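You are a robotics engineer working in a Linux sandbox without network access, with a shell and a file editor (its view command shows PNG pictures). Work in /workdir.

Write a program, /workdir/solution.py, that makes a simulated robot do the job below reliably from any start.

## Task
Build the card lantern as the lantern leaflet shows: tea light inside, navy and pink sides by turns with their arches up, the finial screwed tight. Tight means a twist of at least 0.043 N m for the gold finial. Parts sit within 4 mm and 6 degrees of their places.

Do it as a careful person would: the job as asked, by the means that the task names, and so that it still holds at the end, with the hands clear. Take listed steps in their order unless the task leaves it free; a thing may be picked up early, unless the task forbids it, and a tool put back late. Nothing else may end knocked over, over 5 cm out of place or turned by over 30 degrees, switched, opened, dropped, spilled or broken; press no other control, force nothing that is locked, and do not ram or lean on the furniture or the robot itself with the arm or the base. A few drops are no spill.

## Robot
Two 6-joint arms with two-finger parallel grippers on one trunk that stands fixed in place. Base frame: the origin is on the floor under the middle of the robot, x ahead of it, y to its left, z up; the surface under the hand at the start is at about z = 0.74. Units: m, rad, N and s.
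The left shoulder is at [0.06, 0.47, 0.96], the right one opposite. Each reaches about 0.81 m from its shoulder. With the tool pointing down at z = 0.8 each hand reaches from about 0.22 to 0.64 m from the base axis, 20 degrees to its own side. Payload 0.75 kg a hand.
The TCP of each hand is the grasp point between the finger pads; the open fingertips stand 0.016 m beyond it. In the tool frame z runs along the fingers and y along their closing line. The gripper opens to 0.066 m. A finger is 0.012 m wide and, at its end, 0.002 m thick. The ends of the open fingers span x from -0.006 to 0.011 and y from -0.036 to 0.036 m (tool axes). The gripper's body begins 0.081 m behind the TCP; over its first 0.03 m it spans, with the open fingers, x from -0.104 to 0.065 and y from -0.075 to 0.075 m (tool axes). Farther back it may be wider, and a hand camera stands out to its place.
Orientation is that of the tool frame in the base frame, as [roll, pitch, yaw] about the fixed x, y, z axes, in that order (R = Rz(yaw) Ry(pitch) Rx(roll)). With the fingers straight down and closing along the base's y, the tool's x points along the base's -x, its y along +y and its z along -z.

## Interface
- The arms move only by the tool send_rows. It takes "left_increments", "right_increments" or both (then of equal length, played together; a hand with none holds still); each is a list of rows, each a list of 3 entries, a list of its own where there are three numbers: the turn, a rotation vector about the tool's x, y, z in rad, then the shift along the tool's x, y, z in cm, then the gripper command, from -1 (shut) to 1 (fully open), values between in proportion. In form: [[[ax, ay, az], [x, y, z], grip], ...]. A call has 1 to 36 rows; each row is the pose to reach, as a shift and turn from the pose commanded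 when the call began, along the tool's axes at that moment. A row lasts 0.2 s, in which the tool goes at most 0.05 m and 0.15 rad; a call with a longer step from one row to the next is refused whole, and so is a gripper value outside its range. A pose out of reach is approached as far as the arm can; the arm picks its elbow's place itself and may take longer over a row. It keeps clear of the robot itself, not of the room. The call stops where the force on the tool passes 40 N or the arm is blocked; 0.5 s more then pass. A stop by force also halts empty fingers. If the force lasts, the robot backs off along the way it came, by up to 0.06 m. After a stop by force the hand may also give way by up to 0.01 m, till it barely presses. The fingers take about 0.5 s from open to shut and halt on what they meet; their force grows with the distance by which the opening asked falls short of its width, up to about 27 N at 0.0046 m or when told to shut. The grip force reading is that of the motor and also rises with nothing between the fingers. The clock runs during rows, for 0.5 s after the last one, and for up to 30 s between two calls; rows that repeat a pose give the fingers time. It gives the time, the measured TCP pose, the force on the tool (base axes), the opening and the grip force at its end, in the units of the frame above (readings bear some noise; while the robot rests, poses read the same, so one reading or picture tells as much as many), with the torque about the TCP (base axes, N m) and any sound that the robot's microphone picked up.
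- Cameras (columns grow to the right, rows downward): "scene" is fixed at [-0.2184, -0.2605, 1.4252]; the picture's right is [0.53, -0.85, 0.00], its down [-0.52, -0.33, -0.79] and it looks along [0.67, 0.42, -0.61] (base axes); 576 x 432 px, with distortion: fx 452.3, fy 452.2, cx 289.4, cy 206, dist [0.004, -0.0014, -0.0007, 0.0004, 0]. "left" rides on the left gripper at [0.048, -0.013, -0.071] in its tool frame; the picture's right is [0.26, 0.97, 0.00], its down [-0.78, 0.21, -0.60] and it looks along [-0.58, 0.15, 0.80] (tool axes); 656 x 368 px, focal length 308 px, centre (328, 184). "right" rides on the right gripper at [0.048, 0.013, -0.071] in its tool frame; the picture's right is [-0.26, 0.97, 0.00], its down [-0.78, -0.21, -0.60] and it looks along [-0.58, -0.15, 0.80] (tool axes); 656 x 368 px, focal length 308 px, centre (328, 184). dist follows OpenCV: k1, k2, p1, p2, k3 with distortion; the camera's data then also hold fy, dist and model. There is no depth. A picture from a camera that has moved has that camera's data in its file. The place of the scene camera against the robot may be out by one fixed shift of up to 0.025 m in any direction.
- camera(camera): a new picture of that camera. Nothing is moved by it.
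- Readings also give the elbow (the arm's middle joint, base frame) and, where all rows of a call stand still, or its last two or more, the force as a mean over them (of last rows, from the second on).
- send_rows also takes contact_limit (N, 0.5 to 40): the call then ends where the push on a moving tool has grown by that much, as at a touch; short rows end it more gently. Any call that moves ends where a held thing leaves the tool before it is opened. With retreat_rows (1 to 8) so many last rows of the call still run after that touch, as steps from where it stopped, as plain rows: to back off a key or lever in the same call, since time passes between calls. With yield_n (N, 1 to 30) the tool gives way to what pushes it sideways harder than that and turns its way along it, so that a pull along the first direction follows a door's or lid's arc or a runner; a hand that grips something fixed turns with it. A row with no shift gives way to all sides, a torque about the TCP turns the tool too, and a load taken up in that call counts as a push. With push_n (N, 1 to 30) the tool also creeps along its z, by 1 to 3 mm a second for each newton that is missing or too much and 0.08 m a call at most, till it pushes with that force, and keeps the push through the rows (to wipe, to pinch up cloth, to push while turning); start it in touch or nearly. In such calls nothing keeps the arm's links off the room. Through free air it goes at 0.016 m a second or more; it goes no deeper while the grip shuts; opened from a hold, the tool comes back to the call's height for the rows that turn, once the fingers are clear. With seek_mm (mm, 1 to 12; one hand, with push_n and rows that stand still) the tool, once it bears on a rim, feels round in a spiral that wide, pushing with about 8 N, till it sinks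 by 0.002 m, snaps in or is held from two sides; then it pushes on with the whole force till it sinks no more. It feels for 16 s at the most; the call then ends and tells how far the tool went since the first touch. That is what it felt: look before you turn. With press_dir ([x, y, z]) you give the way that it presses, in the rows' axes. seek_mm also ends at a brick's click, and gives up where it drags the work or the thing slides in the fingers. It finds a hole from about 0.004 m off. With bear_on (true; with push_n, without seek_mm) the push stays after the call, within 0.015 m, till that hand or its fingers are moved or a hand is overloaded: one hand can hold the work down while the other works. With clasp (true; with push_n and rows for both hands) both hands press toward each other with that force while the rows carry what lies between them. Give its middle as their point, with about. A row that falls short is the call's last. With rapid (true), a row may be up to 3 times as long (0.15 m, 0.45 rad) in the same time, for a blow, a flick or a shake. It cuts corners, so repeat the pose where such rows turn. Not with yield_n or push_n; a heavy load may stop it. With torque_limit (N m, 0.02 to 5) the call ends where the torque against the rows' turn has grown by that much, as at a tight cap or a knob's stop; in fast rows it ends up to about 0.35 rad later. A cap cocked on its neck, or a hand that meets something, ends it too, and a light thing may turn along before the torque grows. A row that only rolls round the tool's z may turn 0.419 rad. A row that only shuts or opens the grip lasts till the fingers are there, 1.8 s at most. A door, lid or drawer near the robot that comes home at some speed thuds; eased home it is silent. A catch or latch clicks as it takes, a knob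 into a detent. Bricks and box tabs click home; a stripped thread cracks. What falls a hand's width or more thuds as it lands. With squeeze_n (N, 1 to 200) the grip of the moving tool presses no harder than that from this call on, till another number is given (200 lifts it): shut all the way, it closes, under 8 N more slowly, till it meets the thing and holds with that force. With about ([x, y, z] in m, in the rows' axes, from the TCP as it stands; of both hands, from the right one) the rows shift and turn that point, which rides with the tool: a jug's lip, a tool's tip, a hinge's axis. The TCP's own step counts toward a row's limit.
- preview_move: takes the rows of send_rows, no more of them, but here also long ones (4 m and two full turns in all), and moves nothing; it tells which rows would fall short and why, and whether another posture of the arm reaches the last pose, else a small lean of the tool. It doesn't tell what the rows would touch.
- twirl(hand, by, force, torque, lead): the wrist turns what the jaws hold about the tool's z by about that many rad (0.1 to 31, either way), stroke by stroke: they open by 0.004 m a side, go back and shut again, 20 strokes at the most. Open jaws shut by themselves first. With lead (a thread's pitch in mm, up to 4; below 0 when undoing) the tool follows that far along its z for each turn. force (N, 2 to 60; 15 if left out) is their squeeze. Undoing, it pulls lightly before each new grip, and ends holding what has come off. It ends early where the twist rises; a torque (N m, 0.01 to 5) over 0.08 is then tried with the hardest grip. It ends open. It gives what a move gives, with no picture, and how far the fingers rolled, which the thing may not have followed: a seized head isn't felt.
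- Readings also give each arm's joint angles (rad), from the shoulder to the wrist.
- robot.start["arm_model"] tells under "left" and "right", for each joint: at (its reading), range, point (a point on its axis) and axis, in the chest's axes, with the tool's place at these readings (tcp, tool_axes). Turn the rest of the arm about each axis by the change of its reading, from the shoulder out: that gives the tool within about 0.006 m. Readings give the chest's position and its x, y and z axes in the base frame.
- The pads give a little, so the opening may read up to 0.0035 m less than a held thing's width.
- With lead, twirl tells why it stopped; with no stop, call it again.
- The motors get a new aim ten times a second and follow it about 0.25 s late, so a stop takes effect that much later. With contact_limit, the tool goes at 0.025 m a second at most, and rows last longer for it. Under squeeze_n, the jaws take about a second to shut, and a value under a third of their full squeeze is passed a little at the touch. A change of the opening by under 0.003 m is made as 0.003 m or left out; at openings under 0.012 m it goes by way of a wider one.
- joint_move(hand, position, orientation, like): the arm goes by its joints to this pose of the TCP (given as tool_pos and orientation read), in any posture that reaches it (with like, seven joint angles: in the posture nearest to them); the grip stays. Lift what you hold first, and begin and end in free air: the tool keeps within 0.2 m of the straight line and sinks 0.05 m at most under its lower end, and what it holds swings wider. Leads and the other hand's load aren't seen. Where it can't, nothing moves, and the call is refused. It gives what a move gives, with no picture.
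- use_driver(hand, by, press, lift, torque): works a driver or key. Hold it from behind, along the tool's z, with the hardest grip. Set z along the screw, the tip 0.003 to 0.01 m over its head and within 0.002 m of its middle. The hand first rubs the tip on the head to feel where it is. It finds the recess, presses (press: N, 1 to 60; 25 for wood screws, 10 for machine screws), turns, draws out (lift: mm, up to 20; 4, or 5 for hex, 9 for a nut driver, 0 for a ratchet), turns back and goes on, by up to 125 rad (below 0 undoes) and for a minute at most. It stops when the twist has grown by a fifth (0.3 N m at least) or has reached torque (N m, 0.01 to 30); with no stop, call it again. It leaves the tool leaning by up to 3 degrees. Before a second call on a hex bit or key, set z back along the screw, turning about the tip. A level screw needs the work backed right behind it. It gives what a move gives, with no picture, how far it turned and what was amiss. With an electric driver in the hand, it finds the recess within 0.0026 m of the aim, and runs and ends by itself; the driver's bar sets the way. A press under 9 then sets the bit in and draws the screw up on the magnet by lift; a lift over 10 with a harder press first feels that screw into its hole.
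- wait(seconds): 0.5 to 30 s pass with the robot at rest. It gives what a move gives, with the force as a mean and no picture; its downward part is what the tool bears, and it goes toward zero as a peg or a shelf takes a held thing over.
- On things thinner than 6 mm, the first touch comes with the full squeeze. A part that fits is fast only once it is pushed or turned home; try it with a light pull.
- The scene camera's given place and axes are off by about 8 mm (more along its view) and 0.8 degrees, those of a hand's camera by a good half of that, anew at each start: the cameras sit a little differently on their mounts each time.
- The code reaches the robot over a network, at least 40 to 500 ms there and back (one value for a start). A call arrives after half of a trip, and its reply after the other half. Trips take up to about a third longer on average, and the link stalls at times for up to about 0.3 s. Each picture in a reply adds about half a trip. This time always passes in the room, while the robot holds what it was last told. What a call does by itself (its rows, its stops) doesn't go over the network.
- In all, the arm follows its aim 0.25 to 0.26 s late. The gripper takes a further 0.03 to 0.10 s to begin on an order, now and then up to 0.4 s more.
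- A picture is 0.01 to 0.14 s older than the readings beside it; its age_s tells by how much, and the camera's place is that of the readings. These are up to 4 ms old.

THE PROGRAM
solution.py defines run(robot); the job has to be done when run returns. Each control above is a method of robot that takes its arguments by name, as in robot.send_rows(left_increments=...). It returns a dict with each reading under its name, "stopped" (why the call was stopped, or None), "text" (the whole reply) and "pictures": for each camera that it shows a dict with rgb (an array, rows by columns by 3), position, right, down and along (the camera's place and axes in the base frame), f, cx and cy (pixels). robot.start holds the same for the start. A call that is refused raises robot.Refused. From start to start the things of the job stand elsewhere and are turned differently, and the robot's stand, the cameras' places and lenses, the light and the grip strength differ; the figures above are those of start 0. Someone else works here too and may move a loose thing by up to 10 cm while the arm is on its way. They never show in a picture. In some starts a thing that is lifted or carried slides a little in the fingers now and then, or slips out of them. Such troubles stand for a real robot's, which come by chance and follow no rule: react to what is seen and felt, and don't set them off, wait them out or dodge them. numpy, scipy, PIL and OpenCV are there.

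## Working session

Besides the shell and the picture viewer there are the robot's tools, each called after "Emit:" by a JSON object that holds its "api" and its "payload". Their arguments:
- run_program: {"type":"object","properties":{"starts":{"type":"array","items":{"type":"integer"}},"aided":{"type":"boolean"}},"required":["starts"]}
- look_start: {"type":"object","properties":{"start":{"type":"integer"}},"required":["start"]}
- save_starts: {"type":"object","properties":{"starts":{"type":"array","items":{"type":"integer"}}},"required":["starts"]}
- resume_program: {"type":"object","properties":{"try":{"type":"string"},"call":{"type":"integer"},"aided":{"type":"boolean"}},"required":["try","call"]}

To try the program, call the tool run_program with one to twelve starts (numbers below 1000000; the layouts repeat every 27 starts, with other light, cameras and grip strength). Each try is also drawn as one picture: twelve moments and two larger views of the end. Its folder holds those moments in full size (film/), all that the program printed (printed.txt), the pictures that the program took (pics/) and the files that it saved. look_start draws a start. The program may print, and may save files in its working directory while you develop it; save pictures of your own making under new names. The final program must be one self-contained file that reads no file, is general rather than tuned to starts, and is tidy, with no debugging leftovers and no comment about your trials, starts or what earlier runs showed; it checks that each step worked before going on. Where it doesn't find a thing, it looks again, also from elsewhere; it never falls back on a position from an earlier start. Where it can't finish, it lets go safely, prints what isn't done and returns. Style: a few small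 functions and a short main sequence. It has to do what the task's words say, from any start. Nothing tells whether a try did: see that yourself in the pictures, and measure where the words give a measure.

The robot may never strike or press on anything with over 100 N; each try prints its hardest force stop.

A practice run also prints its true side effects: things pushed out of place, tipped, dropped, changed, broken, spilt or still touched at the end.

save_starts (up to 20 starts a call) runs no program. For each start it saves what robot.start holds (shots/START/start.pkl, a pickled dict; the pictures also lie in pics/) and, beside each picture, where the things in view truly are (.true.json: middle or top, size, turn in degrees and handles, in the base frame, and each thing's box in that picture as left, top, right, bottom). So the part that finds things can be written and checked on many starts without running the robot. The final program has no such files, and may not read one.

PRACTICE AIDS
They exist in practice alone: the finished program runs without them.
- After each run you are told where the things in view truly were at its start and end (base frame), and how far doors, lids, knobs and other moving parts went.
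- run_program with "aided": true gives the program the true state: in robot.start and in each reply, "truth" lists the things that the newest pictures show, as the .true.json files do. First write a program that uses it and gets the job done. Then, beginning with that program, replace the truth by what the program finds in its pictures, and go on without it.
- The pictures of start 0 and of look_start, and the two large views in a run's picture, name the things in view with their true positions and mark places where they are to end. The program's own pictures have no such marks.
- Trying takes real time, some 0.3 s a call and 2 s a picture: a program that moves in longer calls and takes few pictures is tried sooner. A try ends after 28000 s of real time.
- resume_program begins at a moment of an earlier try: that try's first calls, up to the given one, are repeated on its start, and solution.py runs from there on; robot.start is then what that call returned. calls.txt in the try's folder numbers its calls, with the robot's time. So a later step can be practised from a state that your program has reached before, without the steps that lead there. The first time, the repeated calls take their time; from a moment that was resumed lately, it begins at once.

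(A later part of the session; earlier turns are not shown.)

```bash
cd /workdir && cat src/6_hands.py src/7_steps.py
```

```text
# -------------------------------------------------------------------- handling

class Handling:
    """How a kind of part is handled.

    It has grasps with their costs, a symmetry, the fingers' width on it and round it, the height by which it is
    lifted from its rest, the heights between which it is led to its place, and the pairs of grasps for a handover.
    """

    def __init__(self, grasps, folds, width, opening, lift, heights=(0, 30), swaps=()):
        self.grasps, self.width, self.opening, self.lift = grasps, width, opening, lift
        self.turns, self.heights, self.swaps = [rz(2 * np.pi * k / folds) for k in range(folds)], heights, swaps


def pinch(point, azimuth, tilt):
    """The tool pose that has the middle of the pads at a point."""
    return shift(*point) @ pointing(azimuth, tilt) @ shift(z=-6)


def look(arm, thing=None, also=()):
    """Measures the board, the plinth, a thing and others in one picture; tells whether that thing was seen."""
    picture, world = arm.picture(), arm.world
    return {t: picture.measure(t) for t in dict.fromkeys([world.board, world.plinth, thing, *also]) if t}.get(thing)


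def jolted(thing, mm, degrees):
    """Allows for a loose thing's having slid."""
    thing.world.loosen(thing.index, doubt([mm, mm, 0], [0, 0, degrees]), 1)


def awkwardness(arm, room, T, opening, lift):
    """The cost of coming to a tool pose along the fingers and leaving it upward; infinite if it cannot be done."""
    q = arm.reach(T)
    ways = q is not None and [arm.line(T, end, q, 20) for end in (T @ shift(z=-40), shift(z=lift) @ T)]
    if not ways or not all(ways):
        return np.inf
    postures = [q, *ways[0], ways[1][-1]]
    gap = min(room.gap(Bulk(arm.parts(p, opening))) for p in postures)
    return max(strain(p) for p in postures) + max(8 - gap, 0) ** 2 / 12 if gap > 1.5 else np.inf


def options(arm, thing, T, way, lift):
    """For each grasp that works with the thing at T: its cost and the best turn of the thing."""
    room, found = surroundings(arm, [thing], False), {}
    for k, (G, extra) in enumerate(way.grasps):
        costs = [awkwardness(arm, room, T @ turn @ G, way.opening, lift) for turn in way.turns]
        if min(costs) < 12:
            found[k] = min(costs) + extra, way.turns[np.argmin(costs)]
    return found


def choose(world, things, goal, way):
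    """The cheapest plan for a goal on the plinth: the thing, and (arm, grasp, turn) at its rest and at the goal."""
    low, high = way.heights
    ends = [(arm, k, *found) for arm in world.arms for k, found in
            options(arm, things[0], world.plinth.pose() @ goal @ shift(z=low), way, high - low).items()]
    plans = [(cost + more + 2 * (arm is not last), thing, (arm, way.grasps[k][0], turn), (last, way.grasps[j][0], end))
             for arm, thing in product(world.arms, things)
             for k, (cost, turn) in options(arm, thing, thing.pose(), way, way.lift).items()
             for last, j, more, end in ends if (j == k if arm is last else (k, j) in way.swaps)]
    if not plans:
        raise Trouble(f'no way to take the {things[0].name}')
    trace('plan', min(plans, key=lambda p: p[0]), goal)
    return min(plans, key=lambda p: p[0])[1:]


def grab(arm, thing, G, width):
    """Shuts the fingers, which turns the thing flat between them, and checks the hold."""
    arm.fingers(0)
    trace('grab', thing.name, arm.opening)
    if not width - 4.5 < arm.opening < width + 2:
        raise Trouble(f'the {thing.name} is not between the fingers')
    error = untwist(inv(arm.pose()) @ thing.pose() @ G) * [1, 0, 1, 0, 1, 0]
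    arm.pads.attach(arm, EYE, doubt([1.5, 0.3, 1.5], [1, 2, 1]))
    thing.attach(arm.pads, twist(error) @ inv(G), doubt(0.05, 0.05))
    arm.held = thing


def pick(arm, thing, G, way):
    arm.fingers(way.opening)
    travel(arm, arm.reach(thing.pose() @ G @ shift(z=-40)))
    if not look(arm, thing):
        raise Trouble(f'the {thing.name} is not where it was')
    arm.go(thing.pose() @ G, 5)
    arm.settle(thing.pose() @ G, 1.5)
    grab(arm, thing, G, way.width)
    arm.go(shift(z=way.lift) @ arm.pose(), 3, free=False)
    jolted(arm.world.board, 0.4, 0.07)


def hand_over(giver, G, way):
    """Passes the held thing to the other hand, which takes it from the opposite side."""
    world, thing, taker = giver.world, giver.held, partner(giver)
    room = Bulk(world.placed([thing]) + [(ROOM, world.board.pose())])

    def cost(T):
        postures = [(giver, giver.reach(T @ inv(giver.hold()) @ shift(z=-z))) for z in (0, 50)] + [
            (taker, taker.reach(T @ rz(np.pi) @ G @ shift(z=-z))) for z in (0, 50)]
        if any(q is None for _, q in postures):
            return np.inf
        return sum(strain(q) + 0.1 * norm(q[3:]) + max(30 - room.gap(body(arm, q)), 0) for arm, q in postures)

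    places = [shift(x, y, z) @ rz((yaw + 90 + 90 * giver.sign) * DEG)
              for x, y, z, yaw in product((330, 370, 410), (-50, 0, 50), (880, 930), (-15, 0, 15))]
    travel(giver, giver.reach(min(places, key=cost) @ inv(giver.hold())))
    inspect(giver, taker)
    thing.turn(rz(np.pi))
    taker.fingers(way.opening + 6)
    travel(taker, taker.reach(thing.pose() @ G @ shift(z=-50)), False)
    taker.go(thing.pose() @ G, 5)
    taker.settle(thing.pose() @ G, 1.2)
    grab(taker, thing, G, way.width)
    giver.held = None
    giver.fingers(way.opening + 6)
    giver.go(giver.pose() @ shift(z=-50), 6)


def fetch(world, things, goal, way):
    """Takes one of these things into the hand that is to set it; gives that arm and the goal turned to suit."""
    thing, (arm, G, turn), (last, last_grasp, last_turn) = choose(world, things, goal, way)
    thing.turn(turn)
    pick(arm, thing, G, way)
    if last is not arm:
        hand_over(arm, last_grasp, way)
    return last, goal @ last_turn


def inspect(arm, eye, also=(), clear=None):
    """Measures anew how the thing lies in the fingers, with the hand's own camera or the other one."""
    for again, slip in enumerate((1, 3, 3)):
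        if eye is not arm:
            station(eye, [arm.held, *also], clear, again)
        arm.world.loosen(arm.pads.index, slip * doubt([0.7, 0.1, 0.7], [0.3, 1.5, 0.3]), 1)
        if look(eye, arm.held, also=also):
            return
    raise Trouble(f'the {arm.held.name} is not seen in the fingers')


def guide(arm, steps, point=(0, 0, 0)):
    """Leads the held thing through (pose, force) steps; the force acts at a point of it."""
    hold, q, path = arm.hold(), arm.q, []
    for T, force in steps:
        q = arm.reach(T @ inv(hold), q)
        if q is None:
            raise Trouble(f'the {arm.side} arm cannot reach its aim')
        path.append(q + arm.exert(q, apply(hold, point), force))
    return arm.drive(path, not any(np.any(force) for _, force in steps))


def carry(arm, T, step=5., **options):
    return arm.go(T @ inv(arm.hold()), step, **options)


def release(arm, opening, goal, sigmas):
    """Relaxes, lets go of a thing that sits at its goal and draws back along the fingers."""
    world, thing = arm.world, arm.held
    world.fuse(world.plinth, thing, goal, np.diag((sigmas + doubt([0.3, 0.3, 1], 0.5)) ** -2), np.zeros(6))
    arm.send([arm.chain.tool(arm.q - arm.chain.sag(arm.q))] * 2)
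    thing.attach(world.plinth, goal, sigmas)
    arm.held = None
    arm.fingers(opening)
    arm.go(arm.pose() @ shift(z=-40), 5)

# ------------------------------------------------------------------- the steps

DOWN = np.array([0, 0, -1.])
BY_THE_SIDES = Handling([(pinch((0, 0, 15.5), 0, tilt) @ shift(z=-5), 0.02 * tilt) for tilt in (20, 30, 40)], 18, 37, 60, 40)
BY_THE_SHAFT = Handling([(pinch((-1.5, 0, height), azimuth, tilt), 0.08 * height + 0.01 * abs(tilt - 42))
                         for azimuth, height, tilt in product((90, 270), (38, 46, 58), (28, 35, 42, 50, 58, 66))],
                        3, 14, 26, 32)
BY_THE_TOP = Handling([(pinch((0, y, 92), 90, tilt), 0.01 * tilt + (y < 0)) for y in (6, -15) for tilt in range(20, 71, 10)],
                      2, 2, 14, 25, (30, 120), [(k, j) for k, j in product(range(6, 12), repeat=2) if k + j > 16])


def stray(thing, T, F=EYE):
    """How far a thing is from the pose T, in mm and degrees along the axes F of that pose."""
    return untwist(inv(T @ F) @ thing.pose() @ F) / doubt(1, 1)


def feed(arm, T, force=2.):
    """Lowers the held thing to T in short stretches, so that it never presses hard."""
    height = stray(arm.held, T)[2]
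    while height > -2:
        guide(arm, [(T @ shift(z=max(height - d, -1)), force * DOWN) for d in range(1, 6)])
        before, height = height, stray(arm.held, T)[2]
        trace(' feed', stray(arm.held, T))
        if height > before - 1 or height < 1:
            break
    return height


def set_tea_light(arm, goal):
    world, thing = arm.world, arm.held
    travel(arm, arm.reach(world.plinth.pose() @ goal @ shift(z=25) @ inv(arm.hold()) @ shift(z=-20)))
    inspect(arm, arm)
    T = world.plinth.pose() @ goal
    carry(arm, T @ shift(z=9))
    trace(' hover', stray(thing, T))
    guide(arm, [(T @ shift(z=h), 0 * DOWN) for h in (7, 5.5)]
          + [(T @ shift(*xy, 4), DOWN) for xy in np.r_[ngon(1.3, 8), [[0, 0]]]])
    trace(' stir', stray(thing, T))
    feed(arm, T, 1.)
    jolted(world.plinth, 1.5, 1)
    release(arm, 60, goal, doubt([0.7, 0.7, 2], [3, 3, 0.1]))
    look(arm, thing)
    trace(' free', stray(thing, world.plinth.pose() @ goal))


def set_post(arm, goal):
    """Dips the leaning post's low corner into the socket, pushes it into the socket's corner and stands it up."""
    world, post = arm.world, arm.held
    F = max((rz(a * DEG) for a in (60, 180, 300)), key=lambda R: abs((arm.hold() @ R)[1, 0]))

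    def at(u, v, h, lean=11.):
        return world.plinth.pose() @ goal @ F @ shift(u, v, h) @ ry(lean * DEG) @ inv(F)

    def where():
        trace(' at', stray(post, at(0, 0, 0, 0), F))
        return stray(post, at(0, 0, 0, 0), F)

    for _ in range(4):
        travel(arm, arm.reach(at(-4.5, 0, 26) @ inv(arm.hold()) @ shift(z=-25)))
        inspect(arm, arm)
        carry(arm, at(-4.5, 0, 21), 4)
        ahead = (at(0, 0, 0, 0) @ F)[:3, 0]
        guide(arm, [(at(-4.5, 0, h), f * DOWN) for h, f in ((19, 0), (17, 0), (15.5, 0), (14.5, 0), (14, 0.6), (14, 1.5))]
              + [(at(u, 0, 13.5), 1.5 * DOWN) for u in (-3, -1.5, 0)])
        for push in (0.8, 1.5, 2.3):
            u, v, h = where()[:3]
            if u > 1.8 or h < 11:
                break
            guide(arm, [(at(0, v, 13), 1.5 * DOWN + push * ahead) for v in (0, 1, 1, 0, -1, -1, 0)])
        u = where()[0]
        guide(arm, [(at(u, 0, 13 - 4 * f, 11 * (1 - f)), 2.5 * DOWN + (1 - f) * ahead) for f in np.linspace(0, 1, 10)])
        jolted(world.plinth, 3, 2.5)
        if where()[2] < 10.5 and feed(arm, world.board.pose() @ goal) < 3:
            release(arm, 26, goal, doubt([0.2, 0.2, 0.3], [1.5, 1.5, 2]))
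            look(arm, post)
            trace(' free', stray(post, world.plinth.pose() @ goal), fmt(world.plinth.local()))
            return
        arm.go(shift(z=22) @ arm.pose(), 3, free=False)
    raise Trouble('a post does not go into its socket')
```

```bash
cd /workdir && cat dev/harness.py dev/e0.py dev/e5.py dev/e6.py; cat dev/lg.sh dev/jp.py dev/ld.py dev/syn.py
```

```text
# ---- development harness
import pickle, time, os, glob, sys
np.set_printoptions(precision=2, suppress=True, linewidth=170)
DEV = type('D', (), dict(n=0, t=0., pics=[], world=None, verbose=True, calls=0, last=None, spent={}))
T0 = time.time()
def P(*a): print('[%d %.0fs]' % (DEV.calls, DEV.t), *a, flush=True)
def fmt(T):
    v = untwist(T); return '%s%s' % (v[:3].round(2), (v[3:] / DEG).round(2))
class Spy:
    def __init__(s, robot): s._r = robot; s.start = robot.start; s.Refused = robot.Refused
    def __getattr__(s, name):
        f = getattr(s._r, name)
        def g(**kw):
            DEV.calls += 1
            t = time.time(); r = f(**kw); DEV.spent[name] = DEV.spent.get(name, 0) + time.time() - t; DEV.t = r.get('time', DEV.t); DEV.last = {**(DEV.last or {}), **r}
            return r
        return g
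    def __reduce__(s): return (dict, ())
def overlay(pic):
    im = pic.drawn if hasattr(pic, 'drawn') else cv2.resize(pic.rgb.astype('uint8')[:, :, ::-1], None, fx=2, fy=2, interpolation=cv2.INTER_CUBIC)
    back = inv(pic.camera.pose())
    for t in pic.done[-1:]:
        for p in pic.lens.visible(t.shape, back @ t.pose(), pic.others(t), 5.)[2]:
            cv2.circle(im, (int(round(2 * p[0] + 0.5)), int(round(2 * p[1] + 0.5))), 1, (0, 0, 255), -1)
    return im
def flush_pic():
    if DEV.pics:
        pic, name = DEV.pics.pop()
        im = pic.drawn
        cv2.imwrite(name, im[::-1, ::-1] if im.shape[1] == 1312 else im, [cv2.IMWRITE_JPEG_QUALITY, 88])
_measure = Picture.measure
def measure(pic, thing, *a, **k):
    if not hasattr(pic, 'done'):
        flush_pic(); pic.done = []; DEV.n += 1; pic.tag = 'v%04d' % DEV.calls; DEV.pics.append((pic, pic.tag + '.jpg'))
        pickle.dump((pic.world, pic.camera, pic.rgb.astype('uint8'), pic.lens), open(pic.tag + '.pkl', 'wb'))
    ok = _measure(pic, thing, *a, **k)
    pic.done.append(thing); pic.drawn = overlay(pic)
    return ok
Picture.measure = measure
def trace(kind, *a):
    if kind == 'fit':
        pic, thing, share, T, S, fit = a
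        if fit and share > 0:
            d = untwist(inv(T) @ fit[0])
            P('  fit', getattr(pic.camera.parent, 'side', 'scene')[0], thing.name, '%.2f m%.0f' % (share, d @ np.linalg.solve(S + 1e-12 * np.eye(6), d)), fmt(inv(T) @ fit[0]))
    elif kind == 'reply':
        arm, r = a
        odd = [k for k in r if not k.startswith(('left_', 'right_', 'chest')) and k not in ('stopped', 'text', 'time', 'pictures', 'truth') and 'joints allow' not in k]
        if r.get('stopped') or odd: P('  reply', arm.side, r.get('stopped'), {k: r[k] for k in odd})
    elif kind == 'route': pass
    elif kind == 'plan':
        c, thing, (a1, G1, t1), (a2, G2, t2) = a[0]
        d = lambda T: 'az %.0f tilt %.0f' % (np.arctan2(T[1, 2], T[0, 2]) / DEG, np.arccos(-T[2, 2]) / DEG)
        P('PLAN %.1f' % c, thing.name, a1.side, G1[:3, 3].round(), d(thing.pose() @ t1 @ G1), '->', a2.side, G2[:3, 3].round(), d(a[1] @ t2 @ G2))
    elif kind == 'spread': P('  spread', a[0].name, '%.2f' % a[1])
    else: P(kind, *a)
def checkpoint(obj, name):
    pickle.dump((obj, DEV.calls), open('cp_%s_%.2f.pkl' % (name, DEV.t), 'wb')); P('CHECKPOINT', name, 'wall %.0f cpu %.0f' % (time.time() - T0, time.process_time()), {k: round(v) for k, v in DEV.spent.items()})
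def restore(robot):
    t = robot.start['time']
    if t == 0: return None
    def dist(f):
        if abs(float(f[:-4].split('_')[-1]) - t) > 1.5: return 9
        w = pickle.load(open(f, 'rb'))[0]
        return round(sum(np.abs(a.q - np.array(robot.start[a.side + '_joint angles'])[[0, 1, 3, 4, 5, 6]] * a.mirror()).max() for a in w.arms), 3) + abs(float(f[:-4].split('_')[-1]) - t) / 100
    f = min(sorted(glob.glob('/workdir/runs/*/cp_*.pkl'), reverse=True), key=dist)
    w, DEV.calls = pickle.load(open(f, 'rb')); DEV.t = t; P('restored', f, dist(f))
    for a in w.arms: a.robot = robot; a.read(robot.start)
    for th in w.things: th.shape = globals()[{'tea': 'TEA_LIGHT'}.get(th.name, th.name.rstrip('012345').upper())]
    w.posts = named(w, 'post'); w.cards = named(w, 'card'); w.ring, w.roof, w.tea, w.finial = [named(w, n)[0] for n in ('ring', 'roof', 'tea', 'finial')]
    if t > 100: jolted(w.plinth, 1.5, 1)
    return w
_me = type(sys)('lantern'); _me.__dict__.update(globals()); sys.modules['lantern'] = _me
for _k, _v in list(globals().items()):
    if isinstance(_v, type) and _v.__module__ == __name__: _v.__module__ = 'lantern'
def scene(robot):
    w=World(); arms={s:Arm(w,robot,s) for s in('left','right')}
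    tr={t['name']:t for t in robot.start['truth']}
    y0=1000*tr['crown ring']['centre'][1]-205
    board=Thing(w,'board',BOARD,None,shift(502,y0,750),doubt([3,3,3],[.1,.1,.5]))
    w.board=board; w.plinth=Thing(w,'plinth',PLINTH,board,EYE,doubt([.3,.3,.05],[.02,.02,.2]))
    for k,T in enumerate(STAND): Thing(w,f'post{k}',POST,board,T,doubt([.3,.3,.1],[1,1,2]))
    for k,T in enumerate(RACK): Thing(w,f'card{k}',CARD,board,T@ry(-1.3*DEG),doubt([.5,1,.1],[.2,1.5,1]))
    Thing(w,'ring',RING,board,RING_REST,doubt([1,1,.2],[.2,.2,1]))
    for n,s,k in(('roof',ROOF,'lantern roof'),('tea',TEA_LIGHT,'battery tea light'),('finial',FINIAL,'gold finial')):
        c=tr[k]['centre']; Thing(w,n,s,board,shift(1000*c[0]-502,1000*c[1]-y0)@rz((tr[k]['yaw']-30)*DEG*(n=='roof')),doubt([2,2,.2],[.2,.2,3]))
    return w
def named(w,s): return [t for t in w.things if t.name.startswith(s)]
def setup(robot):
    w=scene(robot); arms={a.side:a for a in w.arms}; board=w.board
    for a in arms.values():
        if not a.exact: a.jump(a.q)
    for a in arms.values(): travel(a,home(a),False)
    for a in arms.values():
        for az,tilt,d in((30,0,300),(80,10,230),(-10,5,250),(50,35,230)):
            for far in (0,40,80):
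                T=board.pose()@shift(0,40*a.sign)@pointing(-az*a.sign,tilt)@shift(*-apply(HAND_CAMERA[a.side],[0,0,d+far]))
                q=a.reach(T)
                if q is not None and surroundings(a).gap(body(a,q))>30:
                    travel(a,q); look(a); break
        travel(a,home(a)); sd=np.sqrt(np.diag(w.P))
        P('off',w.x[a.offset]/DEG,sd[a.offset]/DEG,'mount',w.x[a.camera.index]/doubt(1,1),sd[a.camera.index]/doubt(1,1))
    return w
REPEAT=3
def set_card(arm,goal):
    w,card,eye=arm.world,arm.held,partner(arm)
    A,B=[min(w.posts,key=lambda p:norm(p.local()[:3,3]-apply(goal,[0,y,0]))) for y in(26,-26)]
    side=lambda:w.plinth.pose()@goal
    def at(n,e,h,psi): return side()@shift(n,e,h)@rz(psi*DEG)@shift(0,-23,0)
    def groove(p,h):
        T=inv(side())@p.pose(); c=apply(T,[0,0,h+14]); return c[:2]-[0,5.5*np.sign(c[1])]
    def shaken():
        for p in (A,B): w.loosen(p.index,doubt([.15,.15,.05],[1.8,1.8,1.5]))
        jolted(w.plinth,.5,.3)
    def watch(tag):
        shaken()
        w.loosen(arm.pads.index, doubt([0.2, 0.05, 0.2], [0.2, .5, 0.2]), 1)
        look(eye,card,(A,B)); return show(tag)
    def show(tag):
        T=inv(side())@card.pose()
        a,b=apply(T,[[0,23,0],[0,-23,0]]); ga,gb=groove(A,a[2]),groove(B,b[2])
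        P(tag,'A',a.round(1),'gA',ga.round(1),'B',b[:2].round(1),'gB',gb.round(1),'GAP %.1f'%(ga[1]-gb[1]),'rot',(untwist(T)[3:]/DEG).round(1),'pl',(untwist(w.plinth.local())[[0,1,5]]/[1,1,DEG]).round(1))
        return ga[1]-gb[1]
    o=1 if goal[:2,0]@goal[:2,3]>0 else -1
    s=min((o,-o),key=lambda s:strain(arm.reach(at(0,27,122,22*s)@inv(arm.hold())))+0.3*(s!=o))
    Y=22*s
    travel(arm,arm.reach(at(0,16,122,Y)@inv(arm.hold())))
    clear=Bulk([part for h in(120,70,30) for part in arm.parts(arm.reach(at(0,23,h,0)@inv(arm.hold())))]+arm.parts())
    shaken()
    inspect(arm,eye,(A,B),clear); show('hover')
    Z=0*DOWN
    def rock(h0,h1,cycles):
        guide(arm,[(side()@shift(z=-7)@ry(min(2.8/(h+7),3*DEG)*np.sin(2*np.pi*cycles*f))@shift(z=h+7),Z) for f in np.linspace(0,1,int(14*cycles)+1)[1:] for h in[h0+(h1-h0)*f]]+[(side()@shift(z=h1),Z)])
    for rep in range(REPEAT):
        n0=groove(A,95)[0]
        if rep: carry(arm,at(0,16,122,Y),5)
        carry(arm,at(n0-s,min(16,groove(A,107)[1]-4),95,Y),3)
        guide(arm,[(at(n0-s,e,95,Y),Z) for e in np.linspace(17,25,6)]+[(at(n0+n*s,25.5,95,Y),Z) for n in np.linspace(-.5,2,4)]
              +[(at(n0+2*s*y/Y,27,95,y),Z) for y in np.linspace(Y,0,9)]+[(at(n0*(1-f),27-4*f,95-5*f,0),Z) for f in np.linspace(0,1,4)]); watch('door')
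        rock(90,52,1); watch('mid')
        for k in range(3):
            rock(52,30,1.5)
            if watch('low')<42.3: break
            rock(30,52,1)
        else: P('STUCK'); return
        if rep<REPEAT-1: carry(arm,at(0,23,120,0),6)
    release(arm,14,goal,doubt([.3,.5,12],[1,1,1]))
    shaken(); look(eye,card,(A,B)); show('free')
def run(robot):
    robot=Spy(robot); w=restore(robot)
    try:
        L,R=w.arms; L.robot=R.robot=robot
        for k in(5,3,1,0,2,4)[sum(c.parent is w.plinth for c in w.cards):]:
            if L.held or R.held:
                arm=L if L.held else R; goal=min((SIDES[k]@t for t in BY_THE_TOP.turns),key=lambda g:strain(arm.reach(w.plinth.pose()@g@shift(z=60)@inv(arm.hold()))))
            else:
                arm,goal=fetch(w,[c for c in w.cards[1-k%2::2] if c.parent is w.board],SIDES[k],BY_THE_TOP)
                checkpoint(w,'held')
            set_card(arm,goal)
            if arm.held: break
            checkpoint(w,'card')
    finally: flush_pic()
def deep(point,az,tilt):
    "tool pose whose lowest fingertip corner is at the point's height"
    return pinch(np.add(point,[0,0,10*np.cos(tilt*DEG)+5.5*np.sin(tilt*DEG)]),az,tilt)
BY_THE_WALL=Handling([(deep((44.15,-4*np.sin(az*DEG),-2.5),az,t),0.01*t) for az in(90,270) for t in(20,30,40,50,58,66)],6,29.5,42,30,(0,30))
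BY_THE_BOSS=Handling([(deep((0,-3,39.5),90,t),0.01*t) for t in(20,30,40,50,60,70)],6,25.8,42,30,(0,30))
def press_home(w,card):
    seat=w.plinth.pose()@card.rest
    plans=[(awkwardness(arm,surroundings(arm,[card],False),T,0,35),arm,T) for arm in w.arms for az in(-30,0,30,150,180,210) for t in(45,55,65)
        for T in[seat@shift(z=100)@pointing(az,t)@shift(-7.5,0,-8)]]
    c,arm,T=min(plans,key=lambda p:p[0]); P('press',c,arm.side,fmt(T))
    arm.fingers(0); h=stray(card,seat)[2]
    travel(arm,arm.reach(shift(z=h+15)@T))
    qs=arm.line(arm.pose(),T,arm.q,2)
    arm.drive([q+arm.exert(q,[7.5,0,8],2*DOWN*(k==len(qs)-1)) for k,q in enumerate(qs)]+[qs[-1]+arm.exert(qs[-1],[7.5,0,8],2*DOWN)],False)
    P('pressed',(arm.pose()-T)[:3,3])
    arm.go(shift(z=30)@arm.pose(),6,free=False)
    card.attach(w.plinth,card.rest,doubt([.3,.5,6],1))
    return partner(arm)
def tops(w):
    return np.array([apply(inv(w.plinth.pose())@p.pose(),[0,0,121])[:2]-p.rest[:2,3] for p in w.posts])
def shaken(w,d=.8):
    for p in w.posts: w.loosen(p.index,doubt([.15,.15,.05],[d,d,1.5]))
    jolted(w.plinth,.5,.3)
def set_ring(arm,goal):
    w,ring,eye=arm.world,arm.held,partner(arm)
    T=lambda:w.plinth.pose()@goal
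    travel(arm,arm.reach(T()@shift(z=32)@inv(arm.hold())))
    shaken(w)
    clear=Bulk([part for h in(0,15,30) for part in arm.parts(arm.reach(T()@shift(z=h)@inv(arm.hold())))])
    inspect(arm,eye,w.posts,clear); P('eye',stray(ring,T()),tops(w).ravel())
    carry(arm,T()@shift(z=15),3)
    def watch(tag):
        shaken(w); w.loosen(arm.pads.index,doubt(.2,[.2,1,.2]),1); look(eye,ring,w.posts); P(tag,stray(ring,T()),tops(w).ravel(),fmt(arm.pads.local()),fmt(w.plinth.local()))
        return stray(ring,T())
    watch('hover'); checkpoint(w,'ringhover')
    for h in(12,10): carry(arm,T()@shift(z=h),1); P('near',stray(ring,T()))
    guide(arm,[(T()@shift(z=h),DOWN*(h<8)) for h in(8.5,7.5,6.5,5.5,4.5,4.5)])
    for r in(1.5,3,4.5,0):
        s=watch('touch')
        if s[2]<5 and norm(s[3:5])<1.5 or not r: break
        guide(arm,[(T()@shift(*xy,5),DOWN) for xy in np.r_[ngon(r,12),ngon(r,12)[:1],[[0,0]]]])
    if s[2]<5:
        feed(arm,T(),1.5); watch('fed')
        release(arm,42,goal,doubt([1,1,2],[1,1,1])); shaken(w); look(eye,ring,w.posts); P('free',stray(ring,T()))
def set_roof(arm,goal):
    w,roof,eye=arm.world,arm.held,partner(arm)
    T=lambda:w.ring.pose()@inv(w.ring.rest)@goal
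    travel(arm,arm.reach(T()@shift(z=32)@inv(arm.hold())))
    inspect(arm,arm,[w.ring]); P('own',stray(roof,T()))
    clear=Bulk([part for h in(0,15,30) for part in arm.parts(arm.reach(T()@shift(z=h)@inv(arm.hold())))])
    inspect(arm,eye,[w.ring],clear); P('eye',stray(roof,T()))
    carry(arm,T()@shift(z=16),3)
    def watch(tag):
        jolted(w.plinth,.5,.3); jolted(w.ring,1,.5); w.loosen(arm.pads.index,doubt(.2,[.2,1,.2]),1); look(eye,roof,[w.ring]); P(tag,stray(roof,T()),fmt(arm.pads.local()),fmt(w.plinth.local()))
        return stray(roof,T())
    watch('hover'); checkpoint(w,'roofhover')
    for h in(13,11): carry(arm,T()@shift(z=h),1); P('near',stray(roof,T()))
    guide(arm,[(T()@shift(z=h),DOWN*(h<8)) for h in(9.5,8.5,7.5,6.5,5.5,5.5)])
    for r in(1.5,3,4.5,0):
        s=watch('touch')
        if s[2]<6 and norm(s[3:5])<1.5 or not r: break
        guide(arm,[(T()@shift(*xy,6),DOWN) for xy in np.r_[ngon(r,12),ngon(r,12)[:1],[[0,0]]]])
    if s[2]<6:
        feed(arm,T(),1.5); watch('fed')
        release(arm,42,goal,doubt([1,1,2],[1,1,1])); look(eye,roof,[w.ring]); P('free',stray(roof,T()))
def run(robot):
    robot=Spy(robot); w=restore(robot)
    try:
        L,R=w.arms; L.robot=R.robot=robot
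        for c in w.cards:
            if stray(c,w.plinth.pose()@c.rest)[2]>3:
                eye=press_home(w,c); station(eye,[c]); shaken(w); look(eye,c,w.posts); P('card',stray(c,w.plinth.pose()@c.rest),tops(w).ravel()); checkpoint(w,'cards')
        if w.ring.parent is w.board:
            arm,goal=fetch(w,[w.ring],shift(z=118),BY_THE_WALL); set_ring(arm,goal)
            if arm.held: return
            checkpoint(w,'ring')
        if w.roof.parent is w.board:
            arm,goal=fetch(w,[w.roof],shift(z=116.5),BY_THE_BOSS); set_roof(arm,goal)
            if arm.held: return
            checkpoint(w,'roof')
    finally: flush_pic()
#!/bin/bash
d=$(ls -d /workdir/runs/* | tail -1); grep -v "${2:-fit . board}" $d/printed.txt | sed 's/  */ /g' | head -${1:-100}
import sys,cv2,glob,numpy as np
run=glob.glob('/workdir/runs/%s*'%sys.argv[1])[0]; sc=float(sys.argv[2]); cols=int(sys.argv[3]); ims=[]
for a in sys.argv[4:]:
    v=[int(x) for x in a.split(',')]; im=cv2.imread(run+'/v%04d.jpg'%v[0])
    if len(v)>1: im=im[v[2]:v[2]+v[4],v[1]:v[1]+v[3]]
    im=cv2.resize(im,None,fx=sc,fy=sc,interpolation=cv2.INTER_AREA if sc<1 else cv2.INTER_CUBIC); cv2.putText(im,str(v[0]),(5,20),0,.6,(0,255,255),2); ims.append(im)
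h,w=max(i.shape[0] for i in ims),max(i.shape[1] for i in ims)
ims=[np.pad(i,((0,h-i.shape[0]),(0,w-i.shape[1]),(0,0))) for i in ims]
while len(ims)%cols: ims.append(np.zeros_like(ims[0]))
cv2.imwrite('/workdir/dev/a.png',np.vstack([np.hstack(ims[i:i+cols]) for i in range(0,len(ims),cols)]))
import sys,pickle,glob,time; sys.path.insert(0,'/workdir/dev')
import core; sys.modules['lantern']=core
from core import *
np.set_printoptions(precision=2,suppress=True,linewidth=170)
def fmt(T):
    v = untwist(T); return '%s%s' % (v[:3].round(2), (v[3:] / DEG).round(2))
def cp(pat): return pickle.load(open(sorted(glob.glob('/workdir/runs/'+pat))[-1],'rb'))[0]
def pic(pat):
    w,cam,rgb,lens=pickle.load(open(sorted(glob.glob('/workdir/runs/'+pat))[-1],'rb'))
    return Picture(cam,dict(rgb=rgb,f=lens.focal,cx=lens.centre[0]+.5,cy=lens.centre[1]+.5))
from ld import *
def synth(y0):
    class Rb: start=pickle.load(open('/workdir/shots/0/start.pkl','rb'))
    w=World(); [Arm(w,Rb,s) for s in('left','right')]
    board=w.board=Thing(w,'board',BOARD,None,shift(502,y0,750),doubt(1,1)); w.plinth=Thing(w,'plinth',PLINTH,board,EYE,doubt(1,1))
    for k,T in enumerate(STAND): Thing(w,f'post{k}',POST,board,T,doubt(1,1))
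    for k,T in enumerate(RACK): Thing(w,f'card{k}',CARD,board,T@ry(-1.3*DEG),doubt(1,1))
    Thing(w,'ring',RING,board,RING_REST,doubt(1,1)); Thing(w,'roof',ROOF,board,shift(-110,-180),doubt(1,1)); Thing(w,'tea',TEA_LIGHT,board,shift(0,0,13),doubt(1,1)); Thing(w,'finial',FINIAL,board,shift(-100,-50),doubt(1,1))
    for a in w.arms: a.q=home(a)
    return w
def named(w,s): return [t for t in w.things if t.name.startswith(s)]
```

```bash
cd /workdir && tail -40 runs/033_start0/printed.txt; ls runs/033_start0 runs/033_start0/film; tail -30 runs/033_start0/calls.txt; ls shots/0 shots/0/pics start0 start0/*
```

```text
[386 924s]   fit r post4 0.71 m0 [-0. -0.  0.][-0.2   0.04 -0.08]
[386 924s] touch [ 0.26 -0.89  2.46 -0.33 -0.29 -0.02] [-0.23  0.22  0.07 -0.09 -0.14 -0.13 -0.    0.    0.41 -0.09  0.    0.  ] [ 0.77 -0.09  0.37][-0.38 -0.06  0.09] [1.01 0.14 0.04][-0.    0.   -1.41]
[387 926s]  feed [-0.22 -0.36 -0.52  0.   -0.02 -0.19]
[388 926s]   fit r board 0.73 m0 [-0.01 -0.03 -0.02][-0.01  0.   -0.  ]
[388 926s]   fit r plinth 0.80 m1 [ 0.44 -0.16  0.03][0.   0.01 0.13]
[388 926s]   fit r ring 0.78 m3 [-0.43  0.08  0.16][ 0.02  0.09 -0.  ]
[388 926s]   fit r post0 0.72 m1 [-0.02 -0.02  0.  ][-0.27  0.22  1.04]
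[388 926s]   fit r post1 0.88 m0 [-0.01 -0.06 -0.05][-0.11  0.09  0.12]
[388 926s]   fit r post2 0.89 m0 [ 0.07 -0.03 -0.05][-0.1  -0.02 -0.35]
[388 926s]   fit r post4 0.83 m0 [ 0.    0.02 -0.01][-0.05  0.15 -0.25]
[388 926s]   fit r post5 0.48 m1 [-0.03  0.01 -0.03][-0.19 -0.06  1.04]
[388 926s] fed [-0.2  -0.38 -0.28  0.03  0.07 -0.32] [-0.46  0.52 -0.17  0.21 -0.11 -0.17 -0.    0.    0.12 -0.33  0.    0.  ] [0.68 0.19 0.26][-0.46 -0.08  0.12] [1.45 0.06 0.04][-0.    0.   -1.28]
[392 930s]   fit r board 0.75 m0 [-0.15 -0.05 -0.06][-0.01  0.   -0.  ]
[392 930s]   fit r plinth 0.74 m0 [-0.29  0.01  0.06][-0.   -0.01  0.  ]
[392 930s]   fit r ring 0.85 m1 [-0.46  0.55  0.03][ 0.08  0.05 -0.14]
[392 930s]   fit r post0 0.85 m0 [-0.02 -0.02 -0.  ][0.05 0.2  0.94]
[392 930s]   fit r post1 0.88 m0 [ 0.   -0.02 -0.02][0.03 0.21 0.37]
[392 930s]   fit r post2 0.88 m1 [ 0.08 -0.01 -0.02][ 0.24 -0.01 -1.15]
[392 930s]   fit r post3 0.61 m2 [0.01 0.02 0.  ][ 0.46 -0.5  -1.47]
[392 930s]   fit r post4 0.86 m0 [ 0.    0.01 -0.01][-0.13 -0.03 -0.06]
[392 930s]   fit r post5 0.57 m0 [ 0.   -0.   -0.01][ 0.22 -0.01 -0.29]
[392 930s] free [-0.44  0.57  0.08  0.09  0.06 -0.12]
[392 930s] CHECKPOINT ring wall 614 cpu 6 {'send_rows': 53, 'camera': 4}
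[392 930s] PLAN 0.7 roof right [-0. -6. 56.] az -3 tilt 30 -> right [-0. -6. 56.] az 30 tilt 30
[395 937s]   fit r plinth 0.79 m3 [0.98 0.64 1.54][ 0.22 -0.04 -0.08]
[395 937s]   fit r roof 0.35 m20 [-8.76  3.21  0.03][-0.05 -0.15  1.43]
Traceback (most recent call last):
  File "solution.py", line 1279, in run
    arm,goal=fetch(w,[w.roof],shift(z=116.5),BY_THE_BOSS); set_roof(arm,goal)
             ~~~~~^^^^^^^^^^^^^^^^^^^^^^^^^^^^^^^^^^^^^^^
  File "solution.py", line 977, in fetch
    pick(arm, thing, G, way)
    ~~~~^^^^^^^^^^^^^^^^^^^^
  File "solution.py", line 938, in pick
    raise Trouble(f'the {thing.name} is not where it was')
lantern.Trouble: the roof is not where it was
runs/033_start0:
calls.txt
cp_ring_930.40.pkl
cp_ringhover_918.90.pkl
film
film.png
pics
printed.txt
solution.py
v0373.jpg
v0373.pkl
v0380.jpg
v0380.pkl
v0382.jpg
v0382.pkl
v0386.jpg
v0386.pkl
v0388.jpg
v0388.pkl
v0392.jpg
v0392.pkl
v0395.jpg
v0395.pkl

runs/033_start0/film:
00_573s.png
01_607s.png
02_639s.png
03_675s.png
04_712s.png
05_753s.png
06_753s.png
07_794s.png
08_839s.png
09_884s.png
10_932s.png
11_937s.png
366 884.4 s camera
367 885.6 s send_rows
368 886.8 s send_rows
369 889.2 s send_rows
370 889.2 s camera
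371 891.1 s send_rows
372 896.7 s send_rows
373 896.8 s camera
374 899.2 s send_rows
375 900.4 s send_rows
376 902.9 s send_rows
377 911.6 s send_rows
378 913.4 s send_rows
379 916.9 s send_rows
380 917.0 s camera
381 918.9 s send_rows
382 919.0 s camera
383 920.5 s send_rows
384 921.9 s send_rows
385 923.7 s send_rows
386 923.7 s camera
387 925.6 s send_rows
388 925.7 s camera
389 927.0 s send_rows
390 928.0 s send_rows
391 930.4 s send_rows
392 930.4 s camera
393 932.3 s send_rows
394 936.6 s send_rows
395 936.7 s camera
shots/0:
pics
start.pkl

shots/0/pics:
000_left.json
000_left.png
000_left.true.json
000_right.json
000_right.png
000_right.true.json
000_scene.json
000_scene.png
000_scene.true.json

start0:
pics

start0/pics:
000_left.json
000_left.png
000_right.json
000_right.png
000_scene.json
000_scene.png
```

View /workdir/start0/pics/000_scene.png

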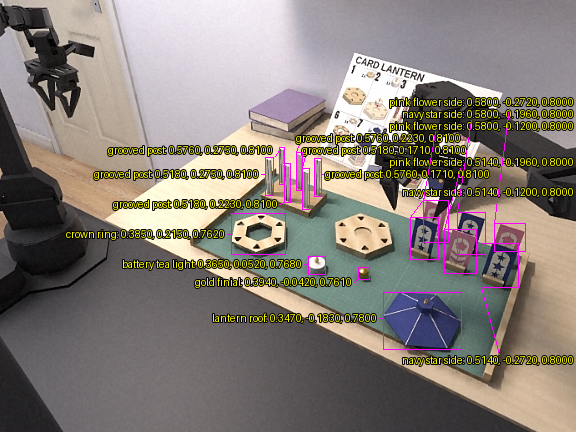

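```bash
cd /workdir && python -c "
import cv2,numpy as np
ims=[cv2.imread(f'shots/{k}/pics/000_scene.png') for k in range(12)]
cv2.imwrite('dev/a.png',np.vstack([np.hstack(ims[i:i+3]) for i in range(0,12,3)]))
ims=[cv2.imread(f'shots/{k}/pics/000_scene.png') for k in range(12,27)]
cv2.imwrite('dev/b.png',np.vstack([np.hstack(ims[i:i+3]) for i in range(0,15,3)]))
"; cat shots/0/pics/000_scene.true.json | head -60; cat shots/0/pics/000_scene.json
```

```text
{"time_s": 0.0, "things": [{"name": "grooved post", "centre": [0.518, 0.171, 0.81], "size": [0.014, 0.016, 0.121], "yaw": -60.0, "tilt": 0, "foot_top_z": [0.75, 0.871], "box": [302, 168, 309, 209]}, {"name": "grooved post", "centre": [0.518, 0.223, 0.81], "size": [0.014, 0.016, 0.121], "yaw": -60.0, "tilt": 0, "foot_top_z": [0.75, 0.871], "box": [284, 163, 290, 202]}, {"name": "grooved post", "centre": [0.518, 0.275, 0.81], "size": [0.014, 0.016, 0.121], "yaw": -60.0, "tilt": 0, "foot_top_z": [0.75, 0.871], "box": [265, 157, 273, 195]}, {"name": "grooved post", "centre": [0.576, 0.171, 0.81], "size": [0.014, 0.016, 0.121], "yaw": -60.0, "tilt": 0, "foot_top_z": [0.75, 0.871], "box": [314, 158, 321, 196]}, {"name": "grooved post", "centre": [0.576, 0.223, 0.81], "size": [0.014, 0.016, 0.121], "yaw": -60.0, "tilt": 0, "foot_top_z": [0.75, 0.871], "box": [296, 152, 302, 190]}, {"name": "grooved post", "centre": [0.576, 0.275, 0.81], "size": [0.014, 0.016, 0.121], "yaw": -60.0, "tilt": 0, "foot_top_z": [0.75, 0.871], "box": [279, 147, 284, 184]}, {"name": "navy star side", "centre": [0.514, -0.12, 0.8], "size": [0.046, 0.002, 0.1], "yaw": -90.0, "tilt": 1, "foot_top_z": [0.75, 0.85], "box": [410, 217, 438, 259]}, {"name": "pink flower side", "centre": [0.514, -0.196, 0.8], "size": [0.046, 0.002, 0.1], "yaw": -90.0, "tilt":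 1, "foot_top_z": [0.75, 0.85], "box": [444, 229, 476, 273]}, {"name": "navy star side", "centre": [0.514, -0.272, 0.8], "size": [0.046, 0.002, 0.1], "yaw": -90.0, "tilt": 1, "foot_top_z": [0.75, 0.85], "box": [481, 243, 518, 287]}, {"name": "pink flower side", "centre": [0.58, -0.12, 0.8], "size": [0.046, 0.002, 0.1], "yaw": -90.0, "tilt": 1, "foot_top_z": [0.75, 0.85], "box": [423, 200, 448, 242]}, {"name": "navy star side", "centre": [0.58, -0.196, 0.8], "size": [0.046, 0.002, 0.1], "yaw": -90.0, "tilt": 1, "foot_top_z": [0.75, 0.85], "box": [457, 212, 485, 254]}, {"name": "pink flower side", "centre": [0.58, -0.272, 0.8], "size": [0.046, 0.002, 0.1], "yaw": -90.0, "tilt": 1, "foot_top_z": [0.75, 0.85], "box": [494, 223, 525, 251]}, {"name": "battery tea light", "centre": [0.365, 0.052, 0.768], "size": [0.037, 0.037, 0.036], "yaw": -90.0, "tilt": 0, "foot_top_z": [0.75, 0.786], "box": [308, 256, 325, 274]}, {"name": "crown ring", "centre": [0.385, 0.215, 0.762], "size": [0.136, 0.118, 0.007], "yaw": -90.0, "tilt": 0, "foot_top_z": [0.759, 0.766], "box": [231, 213, 285, 254]}, {"name": "lantern roof", "centre": [0.347, -0.183, 0.78], "size": [0.142, 0.123, 0.06], "yaw": 177.0, "tilt": 0, "foot_top_z": [0.75, 0.81], "handles": [[0.347, -0.183, 0.795]], "box": [383, 292, 461, 349]}, {"name": "gold finial", "centre": [0.394, -0.042, 0.761], "size": [0.022, 0.022, 0.022], "yaw": 132.0, "tilt": 0, "foot_top_z": [0.75, 0.772], "box": [358, 267, 369, 279]}]}{"position": [-0.2184, -0.2605, 1.4252], "right": [0.5336, -0.8458, 0.0], "down": [-0.5165, -0.3259, -0.7918], "along": [0.6697, 0.4225, -0.6107], "f": 452.3, "cx": 289.4, "cy": 206.0, "fy": 452.2, "dist": [0.004, -0.0014, -0.0007, 0.0004, 0], "model": "radial", "age_s": 0.111}
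```

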